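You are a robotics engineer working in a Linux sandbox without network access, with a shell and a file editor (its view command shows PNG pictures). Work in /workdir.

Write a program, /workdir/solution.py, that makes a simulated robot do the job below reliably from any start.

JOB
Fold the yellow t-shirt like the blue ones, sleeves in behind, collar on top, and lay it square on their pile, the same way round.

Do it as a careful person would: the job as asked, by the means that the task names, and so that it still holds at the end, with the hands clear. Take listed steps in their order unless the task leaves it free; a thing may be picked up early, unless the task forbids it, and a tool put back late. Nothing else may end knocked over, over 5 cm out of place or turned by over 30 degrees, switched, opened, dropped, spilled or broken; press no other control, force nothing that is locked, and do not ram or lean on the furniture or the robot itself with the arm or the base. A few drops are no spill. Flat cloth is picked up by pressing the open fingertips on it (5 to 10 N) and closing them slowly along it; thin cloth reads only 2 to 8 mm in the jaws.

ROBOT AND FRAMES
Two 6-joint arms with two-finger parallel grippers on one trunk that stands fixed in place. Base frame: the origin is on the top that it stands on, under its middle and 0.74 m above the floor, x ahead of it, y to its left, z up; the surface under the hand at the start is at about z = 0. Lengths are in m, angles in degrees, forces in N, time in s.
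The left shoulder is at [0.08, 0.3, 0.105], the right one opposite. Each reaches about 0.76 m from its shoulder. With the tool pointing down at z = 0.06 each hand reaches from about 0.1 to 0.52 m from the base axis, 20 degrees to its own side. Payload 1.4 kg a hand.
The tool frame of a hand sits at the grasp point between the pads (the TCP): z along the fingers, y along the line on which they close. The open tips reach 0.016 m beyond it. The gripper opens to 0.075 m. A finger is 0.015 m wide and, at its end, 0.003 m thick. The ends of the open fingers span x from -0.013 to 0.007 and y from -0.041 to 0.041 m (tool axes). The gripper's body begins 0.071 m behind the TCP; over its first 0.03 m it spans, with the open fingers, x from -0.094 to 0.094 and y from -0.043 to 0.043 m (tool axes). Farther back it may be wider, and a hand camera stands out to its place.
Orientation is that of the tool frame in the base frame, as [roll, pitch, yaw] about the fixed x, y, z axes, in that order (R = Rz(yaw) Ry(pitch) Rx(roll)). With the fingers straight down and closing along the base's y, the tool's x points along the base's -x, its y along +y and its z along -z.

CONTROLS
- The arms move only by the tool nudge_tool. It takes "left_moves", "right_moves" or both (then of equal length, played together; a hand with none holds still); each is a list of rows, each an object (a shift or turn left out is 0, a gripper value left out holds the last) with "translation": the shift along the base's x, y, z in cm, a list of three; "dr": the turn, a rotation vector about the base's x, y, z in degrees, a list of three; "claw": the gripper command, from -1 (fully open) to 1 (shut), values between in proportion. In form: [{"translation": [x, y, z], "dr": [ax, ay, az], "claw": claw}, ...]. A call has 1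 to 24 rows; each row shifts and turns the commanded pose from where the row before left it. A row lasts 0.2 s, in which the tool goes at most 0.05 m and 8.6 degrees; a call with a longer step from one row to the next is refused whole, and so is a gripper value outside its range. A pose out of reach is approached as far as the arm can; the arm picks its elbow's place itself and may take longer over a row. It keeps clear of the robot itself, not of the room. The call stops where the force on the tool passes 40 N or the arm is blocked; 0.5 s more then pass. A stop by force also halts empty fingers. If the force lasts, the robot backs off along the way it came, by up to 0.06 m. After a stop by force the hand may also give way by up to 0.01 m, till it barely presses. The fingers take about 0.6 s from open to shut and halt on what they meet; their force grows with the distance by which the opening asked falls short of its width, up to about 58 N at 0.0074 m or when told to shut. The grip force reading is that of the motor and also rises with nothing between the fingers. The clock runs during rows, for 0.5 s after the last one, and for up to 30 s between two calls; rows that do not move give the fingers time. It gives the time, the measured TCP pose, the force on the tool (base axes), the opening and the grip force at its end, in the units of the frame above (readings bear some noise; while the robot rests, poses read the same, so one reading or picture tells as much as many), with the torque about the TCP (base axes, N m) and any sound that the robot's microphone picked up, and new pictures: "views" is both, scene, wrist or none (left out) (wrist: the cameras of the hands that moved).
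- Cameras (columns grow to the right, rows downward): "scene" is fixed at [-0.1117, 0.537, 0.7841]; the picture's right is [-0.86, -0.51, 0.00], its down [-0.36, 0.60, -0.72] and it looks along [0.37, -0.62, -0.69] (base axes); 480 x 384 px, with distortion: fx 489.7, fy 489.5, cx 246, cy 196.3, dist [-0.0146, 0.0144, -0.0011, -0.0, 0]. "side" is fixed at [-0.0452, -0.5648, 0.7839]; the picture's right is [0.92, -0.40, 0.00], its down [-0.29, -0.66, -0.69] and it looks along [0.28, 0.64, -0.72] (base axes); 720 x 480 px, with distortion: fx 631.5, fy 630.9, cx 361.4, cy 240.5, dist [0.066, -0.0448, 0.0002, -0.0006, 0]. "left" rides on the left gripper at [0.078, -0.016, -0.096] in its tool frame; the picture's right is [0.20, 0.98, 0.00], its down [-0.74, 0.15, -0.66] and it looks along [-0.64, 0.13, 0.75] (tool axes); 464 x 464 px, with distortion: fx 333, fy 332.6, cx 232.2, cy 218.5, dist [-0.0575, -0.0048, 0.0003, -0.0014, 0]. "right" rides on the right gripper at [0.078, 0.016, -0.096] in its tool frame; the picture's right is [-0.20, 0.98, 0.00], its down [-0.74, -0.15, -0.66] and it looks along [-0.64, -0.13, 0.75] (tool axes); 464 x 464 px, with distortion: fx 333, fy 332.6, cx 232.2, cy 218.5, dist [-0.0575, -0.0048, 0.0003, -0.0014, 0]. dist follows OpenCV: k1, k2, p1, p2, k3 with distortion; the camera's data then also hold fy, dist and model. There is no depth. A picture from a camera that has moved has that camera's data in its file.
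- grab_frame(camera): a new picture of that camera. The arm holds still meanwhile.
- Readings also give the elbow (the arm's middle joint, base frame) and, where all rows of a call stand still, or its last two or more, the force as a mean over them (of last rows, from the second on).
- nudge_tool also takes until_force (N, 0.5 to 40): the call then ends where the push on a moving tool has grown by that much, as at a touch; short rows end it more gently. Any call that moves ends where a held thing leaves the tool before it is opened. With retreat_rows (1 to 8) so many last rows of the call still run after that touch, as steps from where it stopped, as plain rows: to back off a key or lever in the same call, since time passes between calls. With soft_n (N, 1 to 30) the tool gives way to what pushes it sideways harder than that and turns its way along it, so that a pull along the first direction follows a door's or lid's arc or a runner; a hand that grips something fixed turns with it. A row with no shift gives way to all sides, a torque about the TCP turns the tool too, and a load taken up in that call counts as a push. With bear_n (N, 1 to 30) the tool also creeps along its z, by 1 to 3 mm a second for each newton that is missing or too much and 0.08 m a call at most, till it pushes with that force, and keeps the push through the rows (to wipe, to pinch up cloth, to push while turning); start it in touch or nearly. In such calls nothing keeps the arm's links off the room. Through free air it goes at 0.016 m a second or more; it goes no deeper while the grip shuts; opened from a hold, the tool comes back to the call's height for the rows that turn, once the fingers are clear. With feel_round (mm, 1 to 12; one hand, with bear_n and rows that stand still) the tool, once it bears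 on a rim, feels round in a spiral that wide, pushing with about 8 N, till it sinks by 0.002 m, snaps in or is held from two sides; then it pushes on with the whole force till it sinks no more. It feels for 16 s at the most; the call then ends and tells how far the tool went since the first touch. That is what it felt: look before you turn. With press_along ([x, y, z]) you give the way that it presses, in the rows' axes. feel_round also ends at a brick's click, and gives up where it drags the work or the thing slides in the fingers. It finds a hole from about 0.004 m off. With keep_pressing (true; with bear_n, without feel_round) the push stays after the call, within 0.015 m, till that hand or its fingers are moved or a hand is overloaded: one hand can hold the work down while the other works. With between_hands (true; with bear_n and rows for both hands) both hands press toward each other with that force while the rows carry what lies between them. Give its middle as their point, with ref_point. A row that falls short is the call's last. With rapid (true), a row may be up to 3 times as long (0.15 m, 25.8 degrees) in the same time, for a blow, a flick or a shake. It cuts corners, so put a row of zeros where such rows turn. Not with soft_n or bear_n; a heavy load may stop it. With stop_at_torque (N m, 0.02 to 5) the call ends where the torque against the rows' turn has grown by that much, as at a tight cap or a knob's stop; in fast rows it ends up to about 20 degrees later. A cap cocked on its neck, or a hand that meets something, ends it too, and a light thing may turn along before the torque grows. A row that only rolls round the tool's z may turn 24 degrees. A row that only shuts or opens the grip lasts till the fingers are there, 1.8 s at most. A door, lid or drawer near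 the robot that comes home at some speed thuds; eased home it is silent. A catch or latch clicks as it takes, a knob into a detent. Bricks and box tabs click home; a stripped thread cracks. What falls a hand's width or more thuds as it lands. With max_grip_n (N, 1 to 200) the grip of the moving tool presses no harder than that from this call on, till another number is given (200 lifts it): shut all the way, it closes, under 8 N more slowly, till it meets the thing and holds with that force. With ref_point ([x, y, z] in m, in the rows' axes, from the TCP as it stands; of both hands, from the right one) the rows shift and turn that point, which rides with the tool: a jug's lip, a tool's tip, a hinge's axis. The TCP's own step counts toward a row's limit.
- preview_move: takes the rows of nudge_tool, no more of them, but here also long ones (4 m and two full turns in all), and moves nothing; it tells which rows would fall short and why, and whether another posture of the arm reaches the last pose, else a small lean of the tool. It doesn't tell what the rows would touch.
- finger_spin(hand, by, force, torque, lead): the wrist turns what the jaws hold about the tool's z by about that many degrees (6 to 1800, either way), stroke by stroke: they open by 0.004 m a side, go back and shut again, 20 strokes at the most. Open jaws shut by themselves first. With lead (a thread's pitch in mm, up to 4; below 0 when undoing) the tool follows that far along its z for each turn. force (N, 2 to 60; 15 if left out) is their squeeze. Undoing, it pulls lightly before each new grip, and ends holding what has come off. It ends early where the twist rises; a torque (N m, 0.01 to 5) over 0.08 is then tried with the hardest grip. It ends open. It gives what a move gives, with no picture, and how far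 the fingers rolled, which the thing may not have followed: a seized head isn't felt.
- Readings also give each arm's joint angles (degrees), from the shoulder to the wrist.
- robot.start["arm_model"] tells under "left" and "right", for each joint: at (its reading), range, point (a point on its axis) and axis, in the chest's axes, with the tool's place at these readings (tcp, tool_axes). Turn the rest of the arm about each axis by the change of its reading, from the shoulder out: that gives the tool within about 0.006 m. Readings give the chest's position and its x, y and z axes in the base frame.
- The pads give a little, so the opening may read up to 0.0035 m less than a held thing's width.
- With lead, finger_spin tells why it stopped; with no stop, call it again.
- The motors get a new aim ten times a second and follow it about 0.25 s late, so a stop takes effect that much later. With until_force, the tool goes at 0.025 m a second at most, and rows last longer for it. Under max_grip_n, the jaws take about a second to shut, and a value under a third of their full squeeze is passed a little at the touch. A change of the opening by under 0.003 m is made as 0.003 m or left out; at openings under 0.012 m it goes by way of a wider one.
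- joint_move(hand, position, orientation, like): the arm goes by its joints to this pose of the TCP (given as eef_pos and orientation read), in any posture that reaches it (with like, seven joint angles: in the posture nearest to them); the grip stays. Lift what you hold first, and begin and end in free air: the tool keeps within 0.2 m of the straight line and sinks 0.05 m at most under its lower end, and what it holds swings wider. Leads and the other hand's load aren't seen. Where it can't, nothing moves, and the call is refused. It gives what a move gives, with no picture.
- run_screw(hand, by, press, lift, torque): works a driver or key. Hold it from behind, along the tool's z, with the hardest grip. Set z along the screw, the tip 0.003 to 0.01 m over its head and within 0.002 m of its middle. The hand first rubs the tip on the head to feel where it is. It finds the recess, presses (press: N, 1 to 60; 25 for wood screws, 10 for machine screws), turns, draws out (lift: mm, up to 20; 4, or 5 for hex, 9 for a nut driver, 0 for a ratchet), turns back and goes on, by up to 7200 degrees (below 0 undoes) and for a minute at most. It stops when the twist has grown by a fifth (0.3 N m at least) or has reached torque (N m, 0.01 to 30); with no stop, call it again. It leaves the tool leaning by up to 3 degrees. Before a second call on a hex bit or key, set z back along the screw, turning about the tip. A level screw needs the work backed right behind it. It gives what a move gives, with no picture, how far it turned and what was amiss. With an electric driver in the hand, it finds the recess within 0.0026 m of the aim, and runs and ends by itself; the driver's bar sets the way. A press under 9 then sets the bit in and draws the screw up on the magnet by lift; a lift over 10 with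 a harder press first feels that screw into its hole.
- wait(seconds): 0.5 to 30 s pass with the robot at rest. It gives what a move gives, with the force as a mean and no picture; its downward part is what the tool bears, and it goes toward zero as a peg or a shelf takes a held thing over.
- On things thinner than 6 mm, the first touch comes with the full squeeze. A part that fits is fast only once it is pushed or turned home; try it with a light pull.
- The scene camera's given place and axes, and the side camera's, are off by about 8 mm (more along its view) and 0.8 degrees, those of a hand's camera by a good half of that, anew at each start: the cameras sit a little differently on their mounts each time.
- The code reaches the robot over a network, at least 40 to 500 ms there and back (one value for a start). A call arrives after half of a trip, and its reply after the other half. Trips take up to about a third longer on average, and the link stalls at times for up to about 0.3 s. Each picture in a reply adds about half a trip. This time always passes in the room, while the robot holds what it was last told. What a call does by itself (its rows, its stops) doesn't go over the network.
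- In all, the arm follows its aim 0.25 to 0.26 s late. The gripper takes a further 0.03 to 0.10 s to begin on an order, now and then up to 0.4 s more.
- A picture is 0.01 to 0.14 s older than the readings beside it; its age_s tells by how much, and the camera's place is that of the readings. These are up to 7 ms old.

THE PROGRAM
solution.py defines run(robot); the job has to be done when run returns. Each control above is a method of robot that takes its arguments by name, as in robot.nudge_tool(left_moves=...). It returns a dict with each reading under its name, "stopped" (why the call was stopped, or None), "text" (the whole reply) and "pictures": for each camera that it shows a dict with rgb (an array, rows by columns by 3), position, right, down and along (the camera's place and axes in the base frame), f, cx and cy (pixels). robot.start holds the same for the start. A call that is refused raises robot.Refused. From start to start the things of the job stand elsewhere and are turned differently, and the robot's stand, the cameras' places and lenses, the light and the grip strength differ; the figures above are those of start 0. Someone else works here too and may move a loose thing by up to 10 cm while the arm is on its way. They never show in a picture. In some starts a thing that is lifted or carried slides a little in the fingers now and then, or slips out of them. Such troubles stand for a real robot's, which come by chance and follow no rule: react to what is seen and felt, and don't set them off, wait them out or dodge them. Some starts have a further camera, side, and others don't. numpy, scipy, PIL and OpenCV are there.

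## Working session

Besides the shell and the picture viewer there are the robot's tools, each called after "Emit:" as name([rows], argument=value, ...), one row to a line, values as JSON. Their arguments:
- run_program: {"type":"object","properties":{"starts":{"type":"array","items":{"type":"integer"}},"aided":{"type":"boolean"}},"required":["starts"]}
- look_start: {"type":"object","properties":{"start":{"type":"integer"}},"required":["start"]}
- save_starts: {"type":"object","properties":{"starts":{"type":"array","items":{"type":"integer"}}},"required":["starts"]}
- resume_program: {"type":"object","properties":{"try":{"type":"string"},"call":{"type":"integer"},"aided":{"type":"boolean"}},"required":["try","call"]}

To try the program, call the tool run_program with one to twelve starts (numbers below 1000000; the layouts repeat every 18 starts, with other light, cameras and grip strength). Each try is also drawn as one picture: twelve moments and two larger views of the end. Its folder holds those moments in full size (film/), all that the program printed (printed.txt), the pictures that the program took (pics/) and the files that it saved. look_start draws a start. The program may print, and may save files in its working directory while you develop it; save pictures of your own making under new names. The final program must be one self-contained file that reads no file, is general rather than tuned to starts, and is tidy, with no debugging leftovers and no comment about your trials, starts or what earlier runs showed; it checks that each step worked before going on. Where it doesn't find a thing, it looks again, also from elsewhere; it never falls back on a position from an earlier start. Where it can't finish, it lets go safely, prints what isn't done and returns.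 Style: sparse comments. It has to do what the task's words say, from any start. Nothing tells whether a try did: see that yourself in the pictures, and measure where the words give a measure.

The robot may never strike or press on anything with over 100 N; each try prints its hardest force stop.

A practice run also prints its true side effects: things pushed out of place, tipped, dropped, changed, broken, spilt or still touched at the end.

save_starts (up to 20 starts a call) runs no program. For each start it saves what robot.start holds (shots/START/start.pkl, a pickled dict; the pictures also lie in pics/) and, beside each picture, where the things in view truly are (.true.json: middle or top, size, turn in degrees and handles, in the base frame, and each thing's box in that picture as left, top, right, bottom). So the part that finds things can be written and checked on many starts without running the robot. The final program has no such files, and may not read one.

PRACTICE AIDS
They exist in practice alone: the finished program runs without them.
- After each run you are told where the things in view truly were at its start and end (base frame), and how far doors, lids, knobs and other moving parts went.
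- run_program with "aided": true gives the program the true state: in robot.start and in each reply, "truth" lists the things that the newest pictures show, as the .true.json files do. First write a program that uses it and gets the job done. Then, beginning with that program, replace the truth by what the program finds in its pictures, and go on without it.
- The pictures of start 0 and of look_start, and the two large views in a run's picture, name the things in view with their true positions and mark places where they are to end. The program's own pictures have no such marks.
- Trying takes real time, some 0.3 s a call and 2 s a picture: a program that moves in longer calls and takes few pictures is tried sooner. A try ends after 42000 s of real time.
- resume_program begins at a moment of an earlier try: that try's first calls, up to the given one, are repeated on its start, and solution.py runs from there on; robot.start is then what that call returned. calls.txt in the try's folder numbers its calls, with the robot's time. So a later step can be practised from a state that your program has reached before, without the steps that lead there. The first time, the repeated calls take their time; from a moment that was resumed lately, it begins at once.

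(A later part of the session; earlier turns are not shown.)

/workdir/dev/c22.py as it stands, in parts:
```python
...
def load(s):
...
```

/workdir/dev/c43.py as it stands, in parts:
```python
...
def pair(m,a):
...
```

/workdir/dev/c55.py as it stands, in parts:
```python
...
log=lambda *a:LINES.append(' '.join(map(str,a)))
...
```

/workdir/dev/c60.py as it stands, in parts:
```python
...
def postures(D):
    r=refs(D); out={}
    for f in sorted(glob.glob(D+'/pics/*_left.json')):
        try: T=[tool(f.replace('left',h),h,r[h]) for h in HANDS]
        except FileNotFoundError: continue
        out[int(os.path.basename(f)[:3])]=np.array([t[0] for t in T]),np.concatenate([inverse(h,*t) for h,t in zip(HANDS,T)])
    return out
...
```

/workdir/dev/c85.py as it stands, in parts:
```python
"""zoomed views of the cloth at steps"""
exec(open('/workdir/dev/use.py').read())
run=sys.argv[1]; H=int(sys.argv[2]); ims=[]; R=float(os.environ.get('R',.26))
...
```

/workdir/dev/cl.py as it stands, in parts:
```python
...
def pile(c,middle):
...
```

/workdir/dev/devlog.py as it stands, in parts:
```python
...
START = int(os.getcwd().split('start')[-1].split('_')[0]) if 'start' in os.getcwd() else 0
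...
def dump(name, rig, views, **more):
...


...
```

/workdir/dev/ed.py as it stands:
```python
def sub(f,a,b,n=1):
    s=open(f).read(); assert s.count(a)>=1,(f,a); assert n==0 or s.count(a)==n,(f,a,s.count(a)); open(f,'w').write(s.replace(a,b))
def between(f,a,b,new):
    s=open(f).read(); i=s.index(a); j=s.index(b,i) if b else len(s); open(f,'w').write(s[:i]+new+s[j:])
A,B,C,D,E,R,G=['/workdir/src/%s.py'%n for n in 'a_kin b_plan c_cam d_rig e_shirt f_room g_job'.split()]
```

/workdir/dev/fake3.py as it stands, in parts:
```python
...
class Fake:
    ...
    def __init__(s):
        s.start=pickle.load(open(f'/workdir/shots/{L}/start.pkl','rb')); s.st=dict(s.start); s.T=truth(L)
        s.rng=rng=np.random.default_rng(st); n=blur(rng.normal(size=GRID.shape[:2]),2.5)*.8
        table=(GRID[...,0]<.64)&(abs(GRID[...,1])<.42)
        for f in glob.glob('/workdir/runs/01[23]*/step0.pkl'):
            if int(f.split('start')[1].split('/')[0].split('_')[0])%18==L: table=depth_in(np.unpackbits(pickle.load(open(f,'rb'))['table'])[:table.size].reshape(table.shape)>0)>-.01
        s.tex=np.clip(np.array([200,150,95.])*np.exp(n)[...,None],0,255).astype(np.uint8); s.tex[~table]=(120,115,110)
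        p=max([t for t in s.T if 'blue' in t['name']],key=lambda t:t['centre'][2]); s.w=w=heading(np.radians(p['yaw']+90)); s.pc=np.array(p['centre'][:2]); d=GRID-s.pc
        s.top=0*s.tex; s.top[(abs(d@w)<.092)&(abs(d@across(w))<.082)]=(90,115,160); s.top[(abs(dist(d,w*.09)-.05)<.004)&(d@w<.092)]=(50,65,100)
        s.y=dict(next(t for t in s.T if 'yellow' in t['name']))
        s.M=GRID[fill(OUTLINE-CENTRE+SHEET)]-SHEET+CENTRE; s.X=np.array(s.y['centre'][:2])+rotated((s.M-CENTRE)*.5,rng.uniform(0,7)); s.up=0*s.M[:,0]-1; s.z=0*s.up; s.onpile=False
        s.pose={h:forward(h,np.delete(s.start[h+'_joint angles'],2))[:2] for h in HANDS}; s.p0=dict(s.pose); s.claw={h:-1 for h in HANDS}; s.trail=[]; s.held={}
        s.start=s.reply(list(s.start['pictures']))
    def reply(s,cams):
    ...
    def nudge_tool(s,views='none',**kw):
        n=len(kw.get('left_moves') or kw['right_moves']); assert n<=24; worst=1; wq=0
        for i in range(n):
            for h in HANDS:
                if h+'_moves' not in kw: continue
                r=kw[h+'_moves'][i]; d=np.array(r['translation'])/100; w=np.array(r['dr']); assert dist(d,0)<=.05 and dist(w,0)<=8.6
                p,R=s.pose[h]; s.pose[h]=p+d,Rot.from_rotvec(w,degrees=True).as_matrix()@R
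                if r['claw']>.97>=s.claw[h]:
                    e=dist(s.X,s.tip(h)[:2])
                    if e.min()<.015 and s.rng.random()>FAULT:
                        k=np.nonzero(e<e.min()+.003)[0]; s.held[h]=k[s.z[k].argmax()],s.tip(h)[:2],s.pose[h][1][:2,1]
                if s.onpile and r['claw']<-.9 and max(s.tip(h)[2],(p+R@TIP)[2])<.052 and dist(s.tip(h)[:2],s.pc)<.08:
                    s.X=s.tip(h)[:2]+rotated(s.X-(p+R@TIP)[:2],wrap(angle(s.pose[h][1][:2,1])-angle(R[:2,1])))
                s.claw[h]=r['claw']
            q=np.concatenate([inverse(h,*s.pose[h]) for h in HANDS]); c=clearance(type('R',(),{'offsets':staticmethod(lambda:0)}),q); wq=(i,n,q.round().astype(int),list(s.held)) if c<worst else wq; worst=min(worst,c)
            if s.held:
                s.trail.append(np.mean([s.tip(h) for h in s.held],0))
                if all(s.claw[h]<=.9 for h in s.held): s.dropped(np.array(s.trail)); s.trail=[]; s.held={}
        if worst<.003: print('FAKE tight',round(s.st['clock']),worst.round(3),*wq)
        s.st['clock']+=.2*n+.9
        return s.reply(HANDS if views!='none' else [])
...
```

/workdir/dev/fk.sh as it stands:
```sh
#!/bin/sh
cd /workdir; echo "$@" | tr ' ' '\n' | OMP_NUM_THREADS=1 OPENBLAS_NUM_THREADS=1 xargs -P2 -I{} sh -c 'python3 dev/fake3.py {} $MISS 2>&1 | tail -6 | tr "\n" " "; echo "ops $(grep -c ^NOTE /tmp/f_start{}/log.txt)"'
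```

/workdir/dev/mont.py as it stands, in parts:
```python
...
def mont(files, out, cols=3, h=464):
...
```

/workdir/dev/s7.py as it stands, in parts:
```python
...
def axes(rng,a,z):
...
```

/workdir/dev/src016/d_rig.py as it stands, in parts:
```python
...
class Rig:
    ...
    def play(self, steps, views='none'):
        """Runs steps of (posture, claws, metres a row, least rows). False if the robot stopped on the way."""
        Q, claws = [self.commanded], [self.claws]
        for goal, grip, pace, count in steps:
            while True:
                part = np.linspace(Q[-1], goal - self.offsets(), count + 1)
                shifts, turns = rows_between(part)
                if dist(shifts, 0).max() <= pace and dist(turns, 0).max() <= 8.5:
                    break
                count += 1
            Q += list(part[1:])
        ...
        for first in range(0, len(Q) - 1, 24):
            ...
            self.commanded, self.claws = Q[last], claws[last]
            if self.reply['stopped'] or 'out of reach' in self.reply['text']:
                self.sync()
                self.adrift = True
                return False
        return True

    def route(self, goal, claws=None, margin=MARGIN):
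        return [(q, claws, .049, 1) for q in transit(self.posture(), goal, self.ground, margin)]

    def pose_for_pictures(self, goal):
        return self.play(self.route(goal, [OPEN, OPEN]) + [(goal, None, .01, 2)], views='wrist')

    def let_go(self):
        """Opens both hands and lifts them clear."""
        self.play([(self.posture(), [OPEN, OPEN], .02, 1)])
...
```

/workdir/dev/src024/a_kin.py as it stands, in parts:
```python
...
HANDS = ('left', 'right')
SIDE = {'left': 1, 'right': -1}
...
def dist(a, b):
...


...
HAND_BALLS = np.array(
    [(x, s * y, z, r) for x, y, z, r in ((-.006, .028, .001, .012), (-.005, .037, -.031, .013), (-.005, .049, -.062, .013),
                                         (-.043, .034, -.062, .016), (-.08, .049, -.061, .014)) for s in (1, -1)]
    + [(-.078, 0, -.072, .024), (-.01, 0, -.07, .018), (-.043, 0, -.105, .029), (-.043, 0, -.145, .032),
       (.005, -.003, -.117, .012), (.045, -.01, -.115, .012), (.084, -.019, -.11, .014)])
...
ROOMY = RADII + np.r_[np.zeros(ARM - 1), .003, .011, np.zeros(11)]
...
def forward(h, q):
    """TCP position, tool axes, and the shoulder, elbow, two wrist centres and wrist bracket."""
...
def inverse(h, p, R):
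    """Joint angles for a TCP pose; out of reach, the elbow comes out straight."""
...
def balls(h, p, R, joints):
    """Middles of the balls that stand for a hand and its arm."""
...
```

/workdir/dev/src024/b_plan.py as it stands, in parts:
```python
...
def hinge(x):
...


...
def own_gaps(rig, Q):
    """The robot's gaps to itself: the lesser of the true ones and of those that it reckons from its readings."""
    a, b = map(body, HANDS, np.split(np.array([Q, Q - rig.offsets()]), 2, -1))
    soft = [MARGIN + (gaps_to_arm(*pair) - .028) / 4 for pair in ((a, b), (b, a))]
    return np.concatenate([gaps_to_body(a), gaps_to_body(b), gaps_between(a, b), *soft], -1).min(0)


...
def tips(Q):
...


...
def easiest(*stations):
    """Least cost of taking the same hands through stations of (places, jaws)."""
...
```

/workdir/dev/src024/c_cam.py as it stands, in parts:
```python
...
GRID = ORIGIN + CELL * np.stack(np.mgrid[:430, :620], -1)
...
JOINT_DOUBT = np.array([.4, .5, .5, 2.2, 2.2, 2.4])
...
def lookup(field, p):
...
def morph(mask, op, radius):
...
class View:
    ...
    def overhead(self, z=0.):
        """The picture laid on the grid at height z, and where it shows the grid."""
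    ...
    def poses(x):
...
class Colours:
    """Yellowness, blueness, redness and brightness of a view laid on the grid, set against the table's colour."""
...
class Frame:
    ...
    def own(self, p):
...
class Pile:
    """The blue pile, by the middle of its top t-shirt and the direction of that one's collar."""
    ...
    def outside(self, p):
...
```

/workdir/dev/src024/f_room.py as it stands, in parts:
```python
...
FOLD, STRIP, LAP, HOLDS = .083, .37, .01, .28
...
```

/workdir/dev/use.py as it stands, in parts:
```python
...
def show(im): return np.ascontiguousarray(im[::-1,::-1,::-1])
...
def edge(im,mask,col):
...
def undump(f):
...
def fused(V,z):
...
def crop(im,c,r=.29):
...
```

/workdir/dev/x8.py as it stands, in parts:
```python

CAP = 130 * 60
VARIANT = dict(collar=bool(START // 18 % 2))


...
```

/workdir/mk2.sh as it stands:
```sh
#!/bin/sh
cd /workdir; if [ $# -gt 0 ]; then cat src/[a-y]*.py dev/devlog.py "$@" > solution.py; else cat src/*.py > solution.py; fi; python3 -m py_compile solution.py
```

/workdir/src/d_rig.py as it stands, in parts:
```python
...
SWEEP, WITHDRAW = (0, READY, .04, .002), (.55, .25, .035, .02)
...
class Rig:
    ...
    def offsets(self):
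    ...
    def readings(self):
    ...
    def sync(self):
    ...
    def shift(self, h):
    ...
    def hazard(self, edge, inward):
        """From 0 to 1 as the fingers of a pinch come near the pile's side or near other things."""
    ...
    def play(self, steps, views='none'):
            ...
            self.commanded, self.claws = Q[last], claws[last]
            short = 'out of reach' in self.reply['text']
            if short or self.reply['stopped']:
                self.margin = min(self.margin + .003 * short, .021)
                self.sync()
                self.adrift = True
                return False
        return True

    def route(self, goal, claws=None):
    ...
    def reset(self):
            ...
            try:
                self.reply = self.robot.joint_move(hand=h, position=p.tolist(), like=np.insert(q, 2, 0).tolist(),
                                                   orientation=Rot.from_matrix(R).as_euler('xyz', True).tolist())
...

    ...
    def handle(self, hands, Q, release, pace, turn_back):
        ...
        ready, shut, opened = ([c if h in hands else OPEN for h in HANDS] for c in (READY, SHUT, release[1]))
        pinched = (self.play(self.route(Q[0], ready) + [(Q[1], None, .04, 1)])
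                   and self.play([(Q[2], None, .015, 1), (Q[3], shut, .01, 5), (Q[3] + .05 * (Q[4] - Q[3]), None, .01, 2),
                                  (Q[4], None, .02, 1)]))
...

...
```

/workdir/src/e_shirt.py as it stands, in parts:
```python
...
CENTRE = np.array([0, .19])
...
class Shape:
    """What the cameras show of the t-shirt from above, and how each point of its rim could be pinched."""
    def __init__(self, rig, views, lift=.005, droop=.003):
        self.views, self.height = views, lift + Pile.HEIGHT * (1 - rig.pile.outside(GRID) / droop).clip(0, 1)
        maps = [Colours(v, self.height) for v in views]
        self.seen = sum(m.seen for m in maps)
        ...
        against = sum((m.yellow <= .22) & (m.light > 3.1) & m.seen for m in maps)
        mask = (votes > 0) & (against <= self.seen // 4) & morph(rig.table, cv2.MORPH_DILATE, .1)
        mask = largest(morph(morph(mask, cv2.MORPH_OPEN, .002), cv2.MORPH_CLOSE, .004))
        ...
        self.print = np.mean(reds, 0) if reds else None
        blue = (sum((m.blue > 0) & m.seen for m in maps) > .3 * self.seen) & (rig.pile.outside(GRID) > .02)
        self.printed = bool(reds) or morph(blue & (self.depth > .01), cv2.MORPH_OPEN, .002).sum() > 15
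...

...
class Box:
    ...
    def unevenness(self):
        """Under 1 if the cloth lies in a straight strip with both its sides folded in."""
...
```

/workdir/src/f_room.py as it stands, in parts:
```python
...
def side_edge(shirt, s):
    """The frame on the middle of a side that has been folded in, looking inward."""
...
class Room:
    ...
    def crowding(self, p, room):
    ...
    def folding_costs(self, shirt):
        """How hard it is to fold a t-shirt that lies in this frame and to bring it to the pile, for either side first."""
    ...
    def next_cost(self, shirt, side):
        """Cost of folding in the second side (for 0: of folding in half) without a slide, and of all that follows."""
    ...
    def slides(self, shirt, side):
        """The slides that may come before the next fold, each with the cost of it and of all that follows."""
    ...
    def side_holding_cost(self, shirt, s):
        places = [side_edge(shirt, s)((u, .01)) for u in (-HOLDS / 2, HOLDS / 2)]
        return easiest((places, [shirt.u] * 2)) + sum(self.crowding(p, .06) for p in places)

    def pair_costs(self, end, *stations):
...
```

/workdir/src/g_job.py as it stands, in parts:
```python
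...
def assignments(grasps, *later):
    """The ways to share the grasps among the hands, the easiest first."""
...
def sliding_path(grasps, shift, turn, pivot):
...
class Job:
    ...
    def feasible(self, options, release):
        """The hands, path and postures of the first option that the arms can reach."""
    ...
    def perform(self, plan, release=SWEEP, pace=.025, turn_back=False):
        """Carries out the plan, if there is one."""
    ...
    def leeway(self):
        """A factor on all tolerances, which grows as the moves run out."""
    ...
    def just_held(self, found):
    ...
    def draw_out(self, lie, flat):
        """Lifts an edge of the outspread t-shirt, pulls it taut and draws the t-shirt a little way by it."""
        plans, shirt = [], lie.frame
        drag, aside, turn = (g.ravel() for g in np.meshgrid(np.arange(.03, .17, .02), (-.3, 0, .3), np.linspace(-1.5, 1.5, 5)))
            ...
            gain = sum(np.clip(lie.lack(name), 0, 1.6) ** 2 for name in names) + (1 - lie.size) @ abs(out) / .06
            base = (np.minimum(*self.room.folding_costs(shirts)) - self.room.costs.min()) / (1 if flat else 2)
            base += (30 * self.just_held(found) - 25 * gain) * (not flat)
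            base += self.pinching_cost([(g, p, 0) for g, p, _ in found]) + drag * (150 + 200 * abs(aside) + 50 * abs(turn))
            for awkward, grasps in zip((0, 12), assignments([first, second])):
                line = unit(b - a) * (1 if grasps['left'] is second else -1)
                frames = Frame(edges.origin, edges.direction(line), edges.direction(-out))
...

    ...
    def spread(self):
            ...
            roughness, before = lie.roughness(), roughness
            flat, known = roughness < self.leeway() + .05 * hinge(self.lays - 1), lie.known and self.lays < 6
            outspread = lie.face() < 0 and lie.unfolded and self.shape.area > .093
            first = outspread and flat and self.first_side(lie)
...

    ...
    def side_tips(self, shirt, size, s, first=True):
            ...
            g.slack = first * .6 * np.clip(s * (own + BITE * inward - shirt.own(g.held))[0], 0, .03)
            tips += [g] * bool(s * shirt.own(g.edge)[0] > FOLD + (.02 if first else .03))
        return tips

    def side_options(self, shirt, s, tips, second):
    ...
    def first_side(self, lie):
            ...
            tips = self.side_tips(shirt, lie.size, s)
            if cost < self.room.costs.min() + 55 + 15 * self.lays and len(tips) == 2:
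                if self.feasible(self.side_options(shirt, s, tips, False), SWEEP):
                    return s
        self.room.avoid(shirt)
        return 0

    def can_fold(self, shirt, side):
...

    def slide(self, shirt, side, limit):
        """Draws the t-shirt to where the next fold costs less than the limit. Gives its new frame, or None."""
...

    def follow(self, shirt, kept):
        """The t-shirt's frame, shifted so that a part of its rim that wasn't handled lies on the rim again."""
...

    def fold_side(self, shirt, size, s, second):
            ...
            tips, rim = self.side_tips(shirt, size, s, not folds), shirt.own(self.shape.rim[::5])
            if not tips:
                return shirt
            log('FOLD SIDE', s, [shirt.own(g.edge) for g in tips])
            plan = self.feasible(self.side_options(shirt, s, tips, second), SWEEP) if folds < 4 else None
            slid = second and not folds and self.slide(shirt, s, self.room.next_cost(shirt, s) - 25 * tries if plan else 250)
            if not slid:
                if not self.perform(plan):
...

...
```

View /workdir/v/a.png

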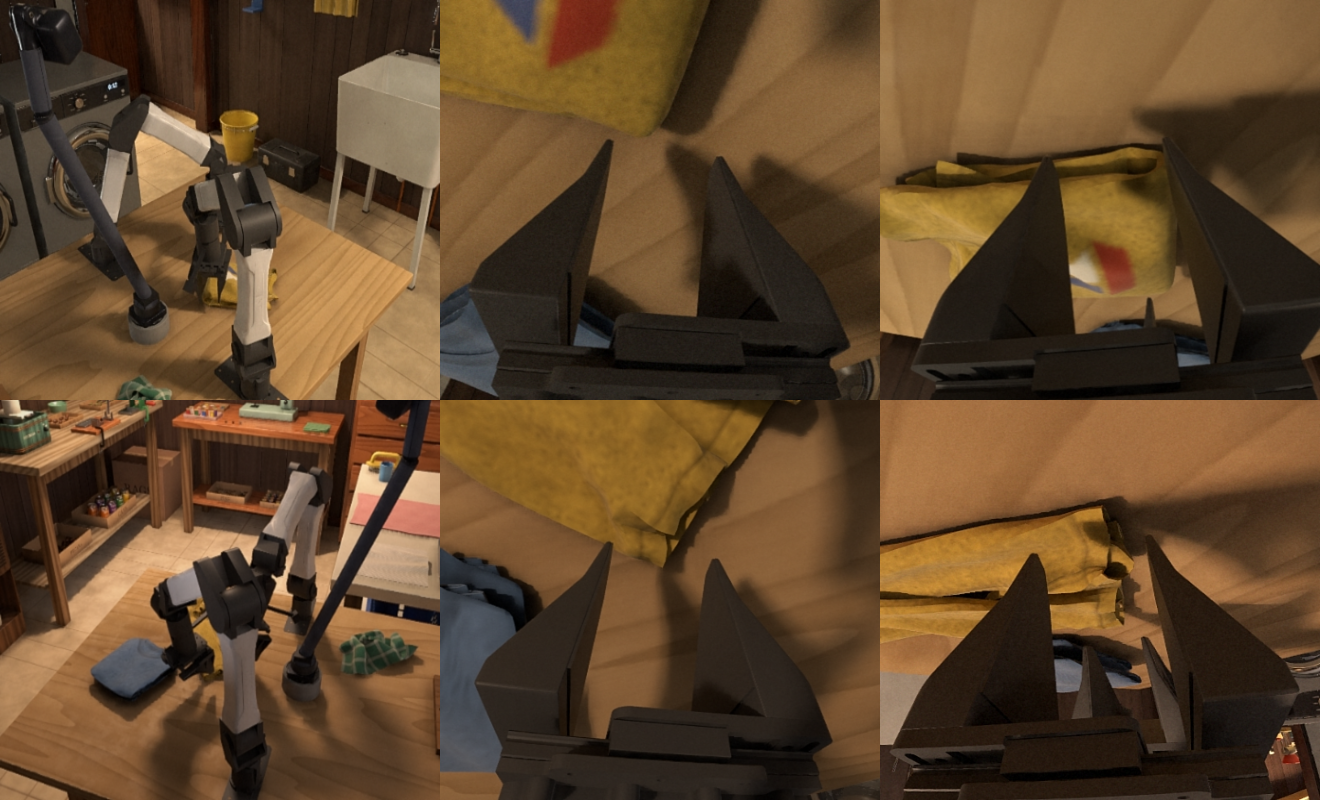

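```bash
cd /workdir; export OMP_NUM_THREADS=1 OPENBLAS_NUM_THREADS=1; cat > /tmp/t5.py <<'EOF'
exec(open('/workdir/dev/use.py').read())
@lru_cache(None)
def mount(s,h):
    st=pickle.load(open(f'/workdir/shots/{s%18}/start.pkl','rb')); v=View(h,st); p0,R0,_=forward(h,v.joints); return v.axes@R0,(v.eye-p0)@R0
def pose(f,s,h):
    j=json.load(open(f)); A,e=mount(s,h); u,_,w=np.linalg.svd([j[a] for a in ('right','down','along')]); R=(u@w).T@A
    return inverse(h,np.array(j['position'])-R@e,R)
rows=[]
for d in sorted(glob.glob('/workdir/runs/02[134]_start*/')):
    s=int(d.split('start')[1][:-1]); e=pickle.load(open(d+'step0.pkl','rb'))['errors']; off=np.concatenate([JOINT_DOUBT*e[h][:6] for h in HANDS])
    for f in sorted(glob.glob(d+'pics/*_left.json')):
        g=f.replace('_left','_right')
        if not os.path.exists(g) or '000_' in f: continue
        q=np.r_[pose(f,s,'left'),pose(g,s,'right')]
        rows.append((s,int(f.split('/')[-1][:3]),q,off,np.array([.004*e[h][6:9] for h in HANDS])))
pickle.dump(rows,open('/workdir/dev/poses.pkl','wb')); print(len(rows))
EOF
python3 /tmp/t5.py; cat > /tmp/t6.py <<'EOF'
exec(open('/workdir/dev/use.py').read())
rows=pickle.load(open('/workdir/dev/poses.pkl','rb')); out=[]
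for s,k,q0,off,sh in rows:
    q=q0+off; P=[forward(h,x) for h,x in zip(HANDS,(q[:6],q[6:]))]; B=[balls(h,*p)+d for h,p,d in zip(HANDS,P,sh)]
    g=dist(B[0][:,None],B[1])-ROOMY[:,None]-ROOMY; kk=np.unravel_index(g.argmin(),g.shape)
    if g.min()<.03:
        cams=[((B[i][16]-P[1-i][0]-sh[1-i])@P[1-i][1])*(1,SIDE[HANDS[1-i]],1) for i in (0,1)]; c=min(cams,key=lambda c:dist(c,(-.04,0,-.12)))
        out.append((g.min(),s,k,*kk,*c))
out=np.array(out); print(len(out)); np.save('/tmp/cams.npy',out)
for r in out[np.argsort(out[:,0])][:22]: print(r.round(4))
print(); [print(r.round(4)) for r in out if r[1]==359 and r[2] in (114,115) or r[1]==336 and r[2] in(126,127)]
im=np.full((600,1200,3),255,np.uint8)
for o,ax in ((0,0),(600,1)):
    P=lambda p:(int(o+300+1800*(p[ax]+.03*(ax==0))),int(560+1800*p[2]))
    for b in np.vstack([HAND_BALLS,(-.044,0,-.1663,.037)]): cv2.circle(im,P(b),int(1800*b[3]),(160,160,160),1)
    for r in out: cv2.circle(im,P(r[5:]),*((5,(0,0,255)) if r[1]==359 and r[2] in (114,115) else (5,(0,160,0)) if r[1]==336 and r[2] in(126,127) else (2,(200,0,0))),-1)
cv2.imwrite('/workdir/v/a.png',im)
EOF
python3 /tmp/t6.py
```

```text
5186
690
[ -0.004 277.    154.     16.      9.     -0.099  -0.064  -0.074]
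[ -0.    322.     98.     10.      8.     -0.229  -0.037  -0.138]
[  0.    359.    115.     16.     17.     -0.109   0.014  -0.123]
[  0.002 335.    163.      9.     16.     -0.069  -0.04   -0.032]
[  0.002 253.    195.     10.      9.     -0.235  -0.093   0.04 ]
[  0.002 322.     99.     10.      8.     -0.237  -0.013  -0.127]
[  0.002 316.    120.     10.      8.     -0.269   0.005  -0.038]
[  0.003 253.    207.      9.     16.     -0.06   -0.062  -0.037]
[  0.003 326.    114.      9.     10.     -0.255  -0.062  -0.096]
[  0.003 359.    126.     16.      7.     -0.044  -0.061  -0.039]
[  0.003 253.    209.      9.      7.      0.022  -0.047   0.011]
[  0.003 274.    158.     10.     10.     -0.269  -0.019   0.029]
[  0.003 272.    225.      9.     10.     -0.257  -0.051  -0.096]
[  0.003 316.    119.     10.      8.     -0.254   0.062  -0.071]
[  0.003 253.    113.      2.     16.     -0.026   0.053  -0.011]
[  0.004 326.     92.      9.      9.     -0.264  -0.056   0.029]
[  0.004 344.    168.     16.     15.      0.024  -0.025  -0.088]
[  0.004 253.    210.      1.     15.      0.025  -0.012   0.043]
[  0.004 274.    157.     10.     10.     -0.27   -0.007   0.03 ]
[  0.004 293.     84.     10.     16.     -0.117  -0.013  -0.054]
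[  0.004 357.     93.     25.     17.      0.026  -0.049  -0.136]
[  0.004 335.    164.      7.     16.     -0.068  -0.027  -0.035]

[  0.019 336.    126.     16.      8.     -0.121   0.042  -0.089]
[  0.015 336.    127.     16.      8.     -0.112   0.053  -0.095]
[  0.01  359.    114.     16.     10.     -0.113   0.011  -0.108]
[  0.    359.    115.     16.     17.     -0.109   0.014  -0.123]
```

View /workdir/v/a.png

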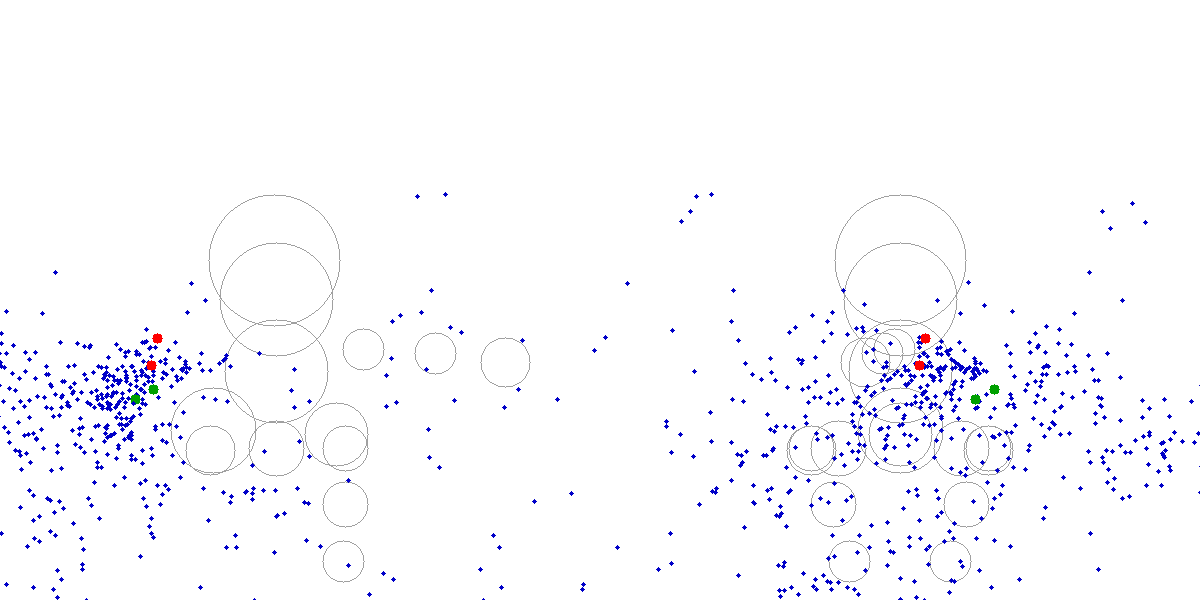

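```bash
cd /workdir; export OMP_NUM_THREADS=1 OPENBLAS_NUM_THREADS=1; cat > /tmp/e3.py <<'EOF'
exec(open('dev/ed.py').read())
sub(B,"""    a, b = map(body, HANDS, np.split(np.array([Q, Q - rig.offsets()]), 2, -1))
""","""    a, b = map(body, HANDS, np.split(np.array([Q, Q - rig.offsets()]), 2, -1))
    a[0] += rig.shift('left')
    b[0] += rig.shift('right')
""")
sub(D,"""            short = 'out of reach' in self.reply['text']
            if short or self.reply['stopped']:
                self.margin = min(self.margin + .003 * short, .021)
                self.sync()
                self.adrift = True
                return False
        return True
""","""            if self.reply['stopped'] or 'out of reach' in self.reply['text']:
                return self.falter()
        return True

    def falter(self):
        self.margin, self.adrift = min(self.margin + .003, .021), True
        self.sync()
        return False

    def on_course(self):
        \"\"\"False if something holds a hand off its aim.\"\"\"
        log('COURSE', dist(*tips(np.array([self.readings(), self.commanded]))[..., :2]))
        return dist(*tips(np.array([self.readings(), self.commanded]))[..., :2]).max() < .02 or self.falter()
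""")
sub(D,"""+ [(Q[1], None, .04, 1)])
""","""+ [(Q[1], None, .04, 1)]) and self.on_course()
""")
sub(R,"""        return easiest((places, [shirt.u] * 2)) + sum(self.crowding(p, .06) for p in places)
""","""        return easiest((places, [shirt.u] * 2)) + sum(self.crowding(p, .06) + 30 * self.hazard(p, -s * shirt.u) ** 2 for p in places)
""")
sub(G,"""            base += (30 * self.just_held(found) - 25 * gain) * (not flat)
""","""            base += (30 * self.just_held(found) - 25 * gain) * (not flat)
            base += 1.2 * hinge(room.unevenness(shirts) - room.unevenness(shirt))
            base += sum(room.crowding(edges(t * (b - a)), .03) for t in (-.25, 0, .25))
""")
sub(G,"plans, shirt = [], lie.frame","plans, shirt, room = [], lie.frame, self.room")
sub(G,"(np.minimum(*self.room.folding_costs(shirts)) - self.room.costs.min())","(np.minimum(*room.folding_costs(shirts)) - room.costs.min())")
sub(G,"roughness < self.leeway() + .05 * hinge(self.lays - 1)","roughness < self.leeway() + .05 * max(self.lays - 1, 1)")
sub(G,"lie.unfolded and self.shape.area > .093","lie.unfolded and self.shape.area > .093 and lie.error < .012")
sub(G,"""            tips += [g] * bool(s * shirt.own(g.edge)[0] > FOLD + (.02 if first else .03))
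""","""            found = shirt.own(g.edge)
            if s * found[0] > FOLD + .02 and dist(found, own * size) < .06 if first else s * found[0] > FOLD + .03:
                tips.append(g)
""")
between(G,"            if cost < self.room.costs.min() + 55","        self.room.avoid","""            if (cost < self.room.costs.min() + 55 + 15 * self.lays and len(tips) == 2
                    and self.feasible(self.side_options(shirt, s, tips, False), SWEEP)
                    and (self.can_fold(shirt, -s) or self.sliding_plan(shirt, -s, 250, expected_pair)[1])):
                return s
""")
between(G,"    def slide(self","    def follow(self","""    def sliding_plan(self, shirt, side, limit, pair):
        \"\"\"A slide after which the next fold can be reached and costs less than the limit, and its move.\"\"\"
        for cost, how in sorted(self.room.slides(shirt, side), key=lambda option: option[0])[:6]:
            if cost < limit:
                log('SLIDE cost %.0f limit %.0f side %d by %d' % (cost, limit, side, how.s), shirt.own(shirt.origin + how.shift), 'turn %.2f' % how.turn)
                grasps = pair(side_edge(shirt, how.s), HOLDS)
                ends = [how.goal(shirt.own(g.held)) for g in grasps], [how.goal.u] * 2
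                plan = self.feasible(((hands, sliding_path(hands, how.shift, how.turn, shirt(CENTRE)))
                                      for hands in assignments(grasps, ends)), WITHDRAW)
                if plan and self.can_fold(how.goal, side):
                    return how, plan
        return None, None

    def slide(self, shirt, side, limit):
        \"\"\"Draws the t-shirt to where the next fold is easier. Gives its new frame, or None.\"\"\"
        how, plan = self.sliding_plan(shirt, side, limit, self.shape.grasp_pair)
        if not self.perform(plan, WITHDRAW, turn_back=True):
            return None
        log('SLID')
        shirt = how.goal if self.kept == HANDS else shirt
        self.place = shirt(CENTRE)
        return shirt

""")
sub(G,"""            if not tips:
                return shirt
""","""            if folds and not tips:
                return shirt
""")
sub(G,"""            plan = self.feasible(self.side_options(shirt, s, tips, second), SWEEP) if folds < 4 else None
            slid = second and not folds and self.slide(shirt, s, self.room.next_cost(shirt, s) - 25 * tries if plan else 250)
""","""            plan = self.feasible(self.side_options(shirt, s, tips, second), SWEEP) if 0 < folds < 4 or len(tips) == 2 and not folds else None
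            slid = second and not folds and self.slide(shirt, s, (self.room.next_cost(shirt, s) if plan else 250) - 25 * tries)
""")
sub('/workdir/dev/x8.py',"VARIANT = dict(collar=bool(START // 18 % 2))\n","")
sub('/workdir/dev/fake3.py',"{'offsets':staticmethod(lambda:0)}","{'offsets':staticmethod(lambda:0),'shift':staticmethod(lambda h:0)}")
EOF
python3 /tmp/e3.py; ./mk2.sh dev/common.py dev/x8.py; (N=2 timeout 560 python3 dev/c84.py 0 11 3 9 > /tmp/o1 2>&1 &) ; N=2 timeout 560 python3 dev/c84.py 2 12 5 13 > /tmp/o2 2>&1; sleep 15; cat /tmp/o1 /tmp/o2
```

```text
L0 min 144 n<+20 99 n<+40 468 30s | 128 side2 slide13 half 0.00/35 (0!) | 149 side2 slide12 half 0.04/145 (6!)
L2 min 100 n<+20 76 n<+40 712 30s | 82 side2 half -0.18/57 (0!) | 208 NO FIRST (0!)
L12 min 95 n<+20 73 n<+40 622 13s | 84 side2 half 0.00/47 (0!) | 142 slide4 side2 half 0.00/43 (0!)
L5 min 47 n<+20 75 n<+40 258 14s | 37 side2 half -0.21/30 (0!) | 52 side2 half -0.25/35 (0!)
L13 min 59 n<+20 269 n<+40 1175 14s | 53 slide4 side2 half 0.00/20 (2!) | 91 slide4 side2 half 0.00/18 (2!)
```

```bash
cd /workdir; export OMP_NUM_THREADS=1 OPENBLAS_NUM_THREADS=1; sleep 60; cat /tmp/o1; timeout 500 dev/fk.sh 5 14 11 2
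```

```text
L0 min 144 n<+20 99 n<+40 468 30s | 128 side2 slide13 half 0.00/35 (0!) | 149 side2 slide12 half 0.04/145 (6!)
```

```bash
cd /workdir; cat /tmp/o1; ps aux --sort=-%cpu | head -6 | cut -c1-160; free -m; for s in 5 14; do echo == $s; grep -c ^NOTE /tmp/f_start$s/log.txt; grep -v '^  ' /tmp/f_start$s/log.txt | tail -12 | cut -c1-200; done
```

```text
L0 min 144 n<+20 99 n<+40 468 30s | 128 side2 slide13 half 0.00/35 (0!) | 149 side2 slide12 half 0.04/145 (6!)
L11 min 76 n<+20 67 n<+40 437 14s | 64 side2 slide9 half -0.11/32 (10!) | 103 slide4 side2 slide13 half -0.07/31 (6!)
USER       PID %CPU %MEM    VSZ   RSS TTY      STAT START   TIME COMMAND
root         1  0.4  0.3  69088 15584 ?        S<Ll Dec29   8:27 /process_api --firecracker-init --addr 0.0.0.0:2024 --max-ws-buffer-size 32768 --block-local-co
root     18185  0.2  0.0      0     0 ?        I    11:12   0:04 [kdamond.0]
root     17922  0.0  0.0      0     0 ?        I    10:55   0:00 [kworker/0:1-virtio_vsock]
root        43  0.0  0.0      0     0 ?        SN   Dec29   0:24 [khugepaged]
               total        used        free      shared  buff/cache   available
Mem:            3984         376        3288          13         598        3608
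Swap:              0           0           0
== 5
47
NOTE 45 views 4 hidden 0 cpu 408 (0.23, 0.082)
LIE area 0.119 error 2.3 flap 0.00 wrinkles 0 rough 0.44 size [0.998 0.993] at [0.337 0.063] -76.0 print False face -1
FOLDING COST [123. 123.] held 1 best 62
plan {'left': (array([0.164, 0.208]), -14.0), 'right': (array([ 0.138, -0.084]), 23.0)} cost 8 faults [0.03 0.01 0.   0.   0.27 0.24 0.1  0.04 0.  ] at 17 OK
plan {'left': (array([0.429, 0.282]), -137.0), 'right': (array([0.581, 0.027]), -176.0)} cost 108 faults [ 0.09  0.02  0.    0.02  0.79  0.52 -0.41  0.61  0.  ] at 2 OK
FOLD SIDE 1 [array([0.132, 0.007]), array([0.229, 0.284])]
plan {'left': (array([0.164, 0.208]), -14.0), 'right': (array([ 0.138, -0.084]), 23.0)} cost 8 faults [0.03 0.01 0.   0.   0.27 0.24 0.1  0.04 0.  ] at 17 OK
COURSE [0. 0.]
PILE score 0.65  moved [-0.001 -0.   ] turn -1
NOTE 46 views 4 hidden 0 cpu 420 (0.23, 0.082)
FOLLOW [ 0.003 -0.001] turn -0.00 misfit 0.12
FOLD SIDE -1 [array([-0.142,  0.004]), array([-0.223,  0.287])]
== 14
48
plan {'left': (array([0.322, 0.232]), -90.0), 'right': (array([ 0.258, -0.218]), 90.0)} cost 20 faults [ 0.    0.01  0.01  0.    0.15  0.17 -2.85  0.08  0.  ] at 0 OK
COURSE [0. 0.]
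PILE score 0.04  moved [0.004 0.009] turn 0
NOTE 46 views 4 hidden 0 cpu 416 (0.23, 0.082)
LIE area 0.073 error 1.6 flap 0.43 wrinkles 5 rough 6.61 size [1.002 0.996] at [0.53  0.007] 135.0 print False face 0
SIDE LAY cost 27.3 span 0.299 face 0 then 0 [-0.123  0.016] [-0.202  0.279] site [0.32 0.06] 105.0 slant 17.0 again 0
plan {'left': (array([ 0.304, -0.086]), 28.0), 'right': (array([ 0.548, -0.226]), 100.0)} cost 81 faults [0.   0.04 0.01 0.   0.33 0.29 0.37 0.38 0.  ] at 14 OK
COURSE [0. 0.]
PILE score 0.21  moved [-0.001  0.005] turn 0
NOTE 47 views 4 hidden 0 cpu 423 (0.23, 0.082)
LIE area 0.119 error 2.0 flap 0.00 wrinkles 2 rough 0.56 size [0.996 0.993] at [0.326 0.066] 105.0 print True face 1
SIDE LAY cost 27.4 span 0.297 face 1 then -1 [0.125 0.019] [0.204 0.279] site [0.32 0.06] 105.0 slant 17.0 again 0
```

```bash
cd /workdir; for s in 5 14; do echo == $s; grep -E '^(UNTIDY|PACKET|BOX|COLLAR|SLID$|TOW|HALF|CARRY|MISSED|FOLDING)' /tmp/f_start$s/log.txt | head -24 | cut -c1-200; done
```

```text
== 5
FOLDING COST [72. 72.] held -1 best 62
BOX [0.17  0.375] filled 1.00 jut 0.006 crooked 0.005 wrinkles 0 rough 0.72
TOW
BOX [0.165 0.37 ] filled 1.00 jut 0.005 crooked 0.008 wrinkles 0 rough 0.54
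HALF
BOX [0.167 0.201] filled 1.00 jut 0.005 crooked 0.004 wrinkles 9 rough 4.45
PACKET [0.274 0.116] [0.167 0.201] turn -3 filled 1.00 jut 0.005 crooked 0.004 wrinkles 9 rough 0.49 print [0.001 0.055]
CARRY
COLLAR 0.0191 u 0.006
PACKET [0.001 0.004] [0.164 0.199] turn 0 filled 1.00 jut 0.021 crooked 0.002 wrinkles 9 rough 1.41 mis 1.41 [0.39 0.   0.67 1.41 0.48] print [-0.004  0.055]
UNTIDY the folded t-shirt does not lie neatly on the pile
FOLDING COST [149. 158.] held 1 best 62
FOLDING COST [114. 114.] held 1 best 62
UNTIDY the t-shirt has shifted
FOLDING COST [537. 696.] held 1 best 62
FOLDING COST [50. 50.] held -1 best 62
UNTIDY the t-shirt has shifted
FOLDING COST [200. 119.] held 1 best 62
FOLDING COST [61. 61.] held -1 best 62
UNTIDY the t-shirt has shifted
FOLDING COST [249. 247.] held 1 best 62
FOLDING COST [81. 80.] held -1 best 62
BOX [0.171 0.376] filled 1.00 jut 0.007 crooked 0.007 wrinkles 0 rough 0.75
TOW
== 14
FOLDING COST [32. 32.] held -1 best 27
BOX [0.172 0.371] filled 1.00 jut 0.008 crooked 0.007 wrinkles 0 rough 0.78
HALF
BOX [0.168 0.198] filled 1.00 jut 0.006 crooked 0.005 wrinkles 9 rough 4.53
PACKET [ 0.459 -0.021] [0.168 0.198] turn -89 filled 1.00 jut 0.006 crooked 0.005 wrinkles 9 rough 0.41 print [-0.002  0.054]
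CARRY
COLLAR 0.0076 u -0.030
PACKET [ 0.062 -0.005] [0.082 0.198] turn -0 filled 0.84 jut 0.007 crooked 0.025 wrinkles 4 rough 3.73 mis 4.85 [4.85 0.05 0.81 3.73 2.39] print [-0.028  0.058]
UNTIDY the folded t-shirt does not lie neatly on the pile
FOLDING COST [31. 31.] held -1 best 27
BOX [0.171 0.373] filled 1.00 jut 0.007 crooked 0.004 wrinkles 0 rough 0.77
HALF
BOX [0.17  0.196] filled 1.00 jut 0.007 crooked 0.007 wrinkles 9 rough 4.57
PACKET [ 0.459 -0.021] [0.17  0.196] turn -86 filled 1.00 jut 0.007 crooked 0.005 wrinkles 9 rough 0.45 print [-0.005  0.052]
CARRY
COLLAR 0.0080 u -0.040
PACKET [ 0.058 -0.002] [0.079 0.202] turn 2 filled 0.83 jut 0.008 crooked 0.022 wrinkles 8 rough 3.86 mis 4.72 [4.72 0.15 0.63 3.86 2.33] print False
UNTIDY the folded t-shirt does not lie neatly on the pile
FOLDING COST [31. 31.] held -1 best 27
BOX [0.172 0.373] filled 1.00 jut 0.008 crooked 0.006 wrinkles 0 rough 0.77
HALF
BOX [0.169 0.197] filled 1.00 jut 0.007 crooked 0.007 wrinkles 9 rough 4.55
PACKET [ 0.458 -0.011] [0.169 0.197] turn -90 filled 1.00 jut 0.007 crooked 0.006 wrinkles 9 rough 0.45 print [-0.002  0.053]
CARRY
```

```bash
cd /workdir; export OMP_NUM_THREADS=1 OPENBLAS_NUM_THREADS=1; cat > /tmp/t7.py <<'EOF'
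exec(open('/workdir/dev/use.py').read())
ims=[]
for s in (5,14):
    L=open(f'/tmp/f_start{s}/log.txt').read().split('NOTE ')[1:]
    ns=[n for n,b in enumerate(L) if 'UNTIDY' in b][:2]
    for n in ns:
        print(s,n,[l[:120] for l in (L[n-1]+L[n]).split('\n') if l.startswith(('FOLLOW','SLID','FOLD SIDE','UNTIDY'))])
        for m in (n-1,n):
            rig,V,d=undump(f'/tmp/f_start{s}/step{m}.pkl'); sh=Shape(rig,V,*((.01,.066) if ' mis ' in L[m] else (.008,))); im=show(fused(V,sh.height)); edge(im,sh.mask,(255,255,255)); im=cv2.resize(crop(im,sh.middle,.25),(300,300)); cv2.putText(im,'%s.%d'%(s,m),(3,16),0,.55,(255,255,255),2); ims.append(im)
mont(ims,'/workdir/v/a.png',4,300)
EOF
python3 /tmp/t7.py
```

```text
5 12 ['UNTIDY the folded t-shirt does not lie neatly on the pile']
5 19 ['FOLD SIDE 1 [array([0.113, 0.001]), array([0.218, 0.29 ])]', 'FOLLOW [-0.025 -0.039] turn -0.13 misfit 3.57', 'UNTIDY the t-shirt has shifted']
14 8 ['UNTIDY the folded t-shirt does not lie neatly on the pile']
14 18 ['UNTIDY the folded t-shirt does not lie neatly on the pile']
```

View /workdir/v/a.png

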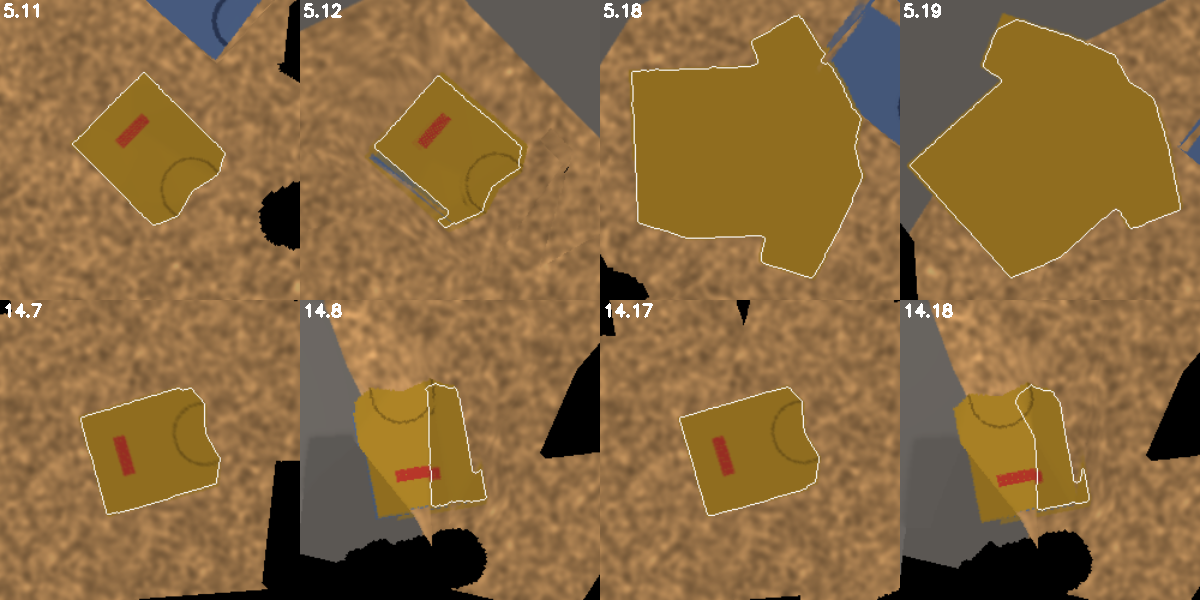

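```bash
cd /workdir; export OMP_NUM_THREADS=1 OPENBLAS_NUM_THREADS=1; cat > /tmp/e4.py <<'EOF'
exec(open('dev/ed.py').read())
sub(E,"""        self.views, self.height = views, lift + Pile.HEIGHT * (1 - rig.pile.outside(GRID) / droop).clip(0, 1)
""","""        to_pile = rig.pile.outside(GRID)
        self.views, self.height = views, lift + Pile.HEIGHT * (1 - to_pile / droop).clip(0, 1)
""")
sub(E,"morph(rig.table, cv2.MORPH_DILATE, .1)","morph(rig.table | (to_pile < 0), cv2.MORPH_DILATE, .1)")
sub(E,"(rig.pile.outside(GRID) > .02)","(to_pile > .02)")
sub('/workdir/dev/x8.py',"CAP = 130 * 60","CAP = 150 * 60")
EOF
python3 /tmp/e4.py; ./mk2.sh dev/common.py dev/x8.py; python3 /tmp/t1.py; timeout 200 dev/fk.sh 14 10; for s in 10 14; do grep -E '^(UNTIDY|PACKET|Trace)' /tmp/f_start$s/log.txt | head -4 | cut -c1-200; done; mkdir -p dev/src025; cp src/*.py dev/src025/
```

```text
326 13 fold [0.175 0.179] [0.002 0.008] filled 0.95 [0.39 0.51 0.34 0.69 0.73] True 0.4s
329 14 fold [0.161 0.185] [0.003 0.003] filled 0.99 [0.36 0.05 0.34 0.81 0.49] True 0.3s
335 20 fold [0.186 0.184] [ 0.003 -0.001] filled 0.94 [0.85 1.18 1.17 0.83 1.09] True 0.3s
345 18 fold [0.162 0.184] [-0.002  0.012] filled 0.99 [0.64 0.05 0.28 0.62 0.37] True 0.4s
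350 15 fold [0.179 0.192] [-0.005  0.005] filled 0.95 [0.67 0.82 0.53 0.66 0.47] True 0.3s
357 11 fold [0.16  0.184] [-0.     0.009] filled 0.96 [0.47 0.15 0.66 0.76 0.74] True 0.3s
359 16 fold [0.18  0.184] [-0.014  0.012] filled 0.93 [0.98 0.46 0.8  0.87 0.45] True 0.3s
UNTIDY the t-shirt has shifted
PACKET [ 0.459 -0.021] [0.168 0.198] turn -89 filled 1.00 jut 0.006 crooked 0.005 wrinkles 9 rough 0.41 print [-0.002  0.054]
PACKET [ 0.062 -0.005] [0.082 0.198] turn -0 filled 0.84 jut 0.007 crooked 0.025 wrinkles 4 rough 3.73 mis 4.85 [4.85 0.05 0.81 3.73 2.39] print [-0.028  0.058]
UNTIDY the folded t-shirt does not lie neatly on the pile
PACKET [ 0.459 -0.021] [0.17  0.196] turn -86 filled 1.00 jut 0.007 crooked 0.005 wrinkles 9 rough 0.45 print [-0.005  0.052]
```

```bash
cd /workdir; export OMP_NUM_THREADS=1 OPENBLAS_NUM_THREADS=1; cat > /tmp/t8.py <<'EOF'
exec(open('/workdir/dev/use.py').read())
rig,V,d=undump('/tmp/f_start14/step8.pkl'); sh=Shape(rig,V,.01,.066); ims=[]
for v in V:
    m=Colours(v,sh.height); im=show(v.overhead(sh.height)[0]); edge(im,(m.yellow>.22)&m.seen,(255,255,255)); edge(im,m.seen,(0,0,255)); ims.append(cv2.resize(crop(im,rig.pile.middle,.25),(300,300)))
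    ims.append(v.rgb[...,::-1].copy()); print(v.eye,lookup(m.yellow,rig.pile.middle+(0,.05)),lookup(m.yellow,rig.pile.middle-(0,.05)))
mont(ims,'/workdir/v/a.png',4,300)
EOF
python3 /tmp/t8.py
```

```text
[0.281 0.377 0.473] -0.045449495 -0.0
[ 0.205 -0.004  0.475] 0.7461174 0.7461174
[0.29  0.256 0.473] 0.74618995 0.74618995
[0.099 0.05  0.442] 0.7461799 0.7461799
```

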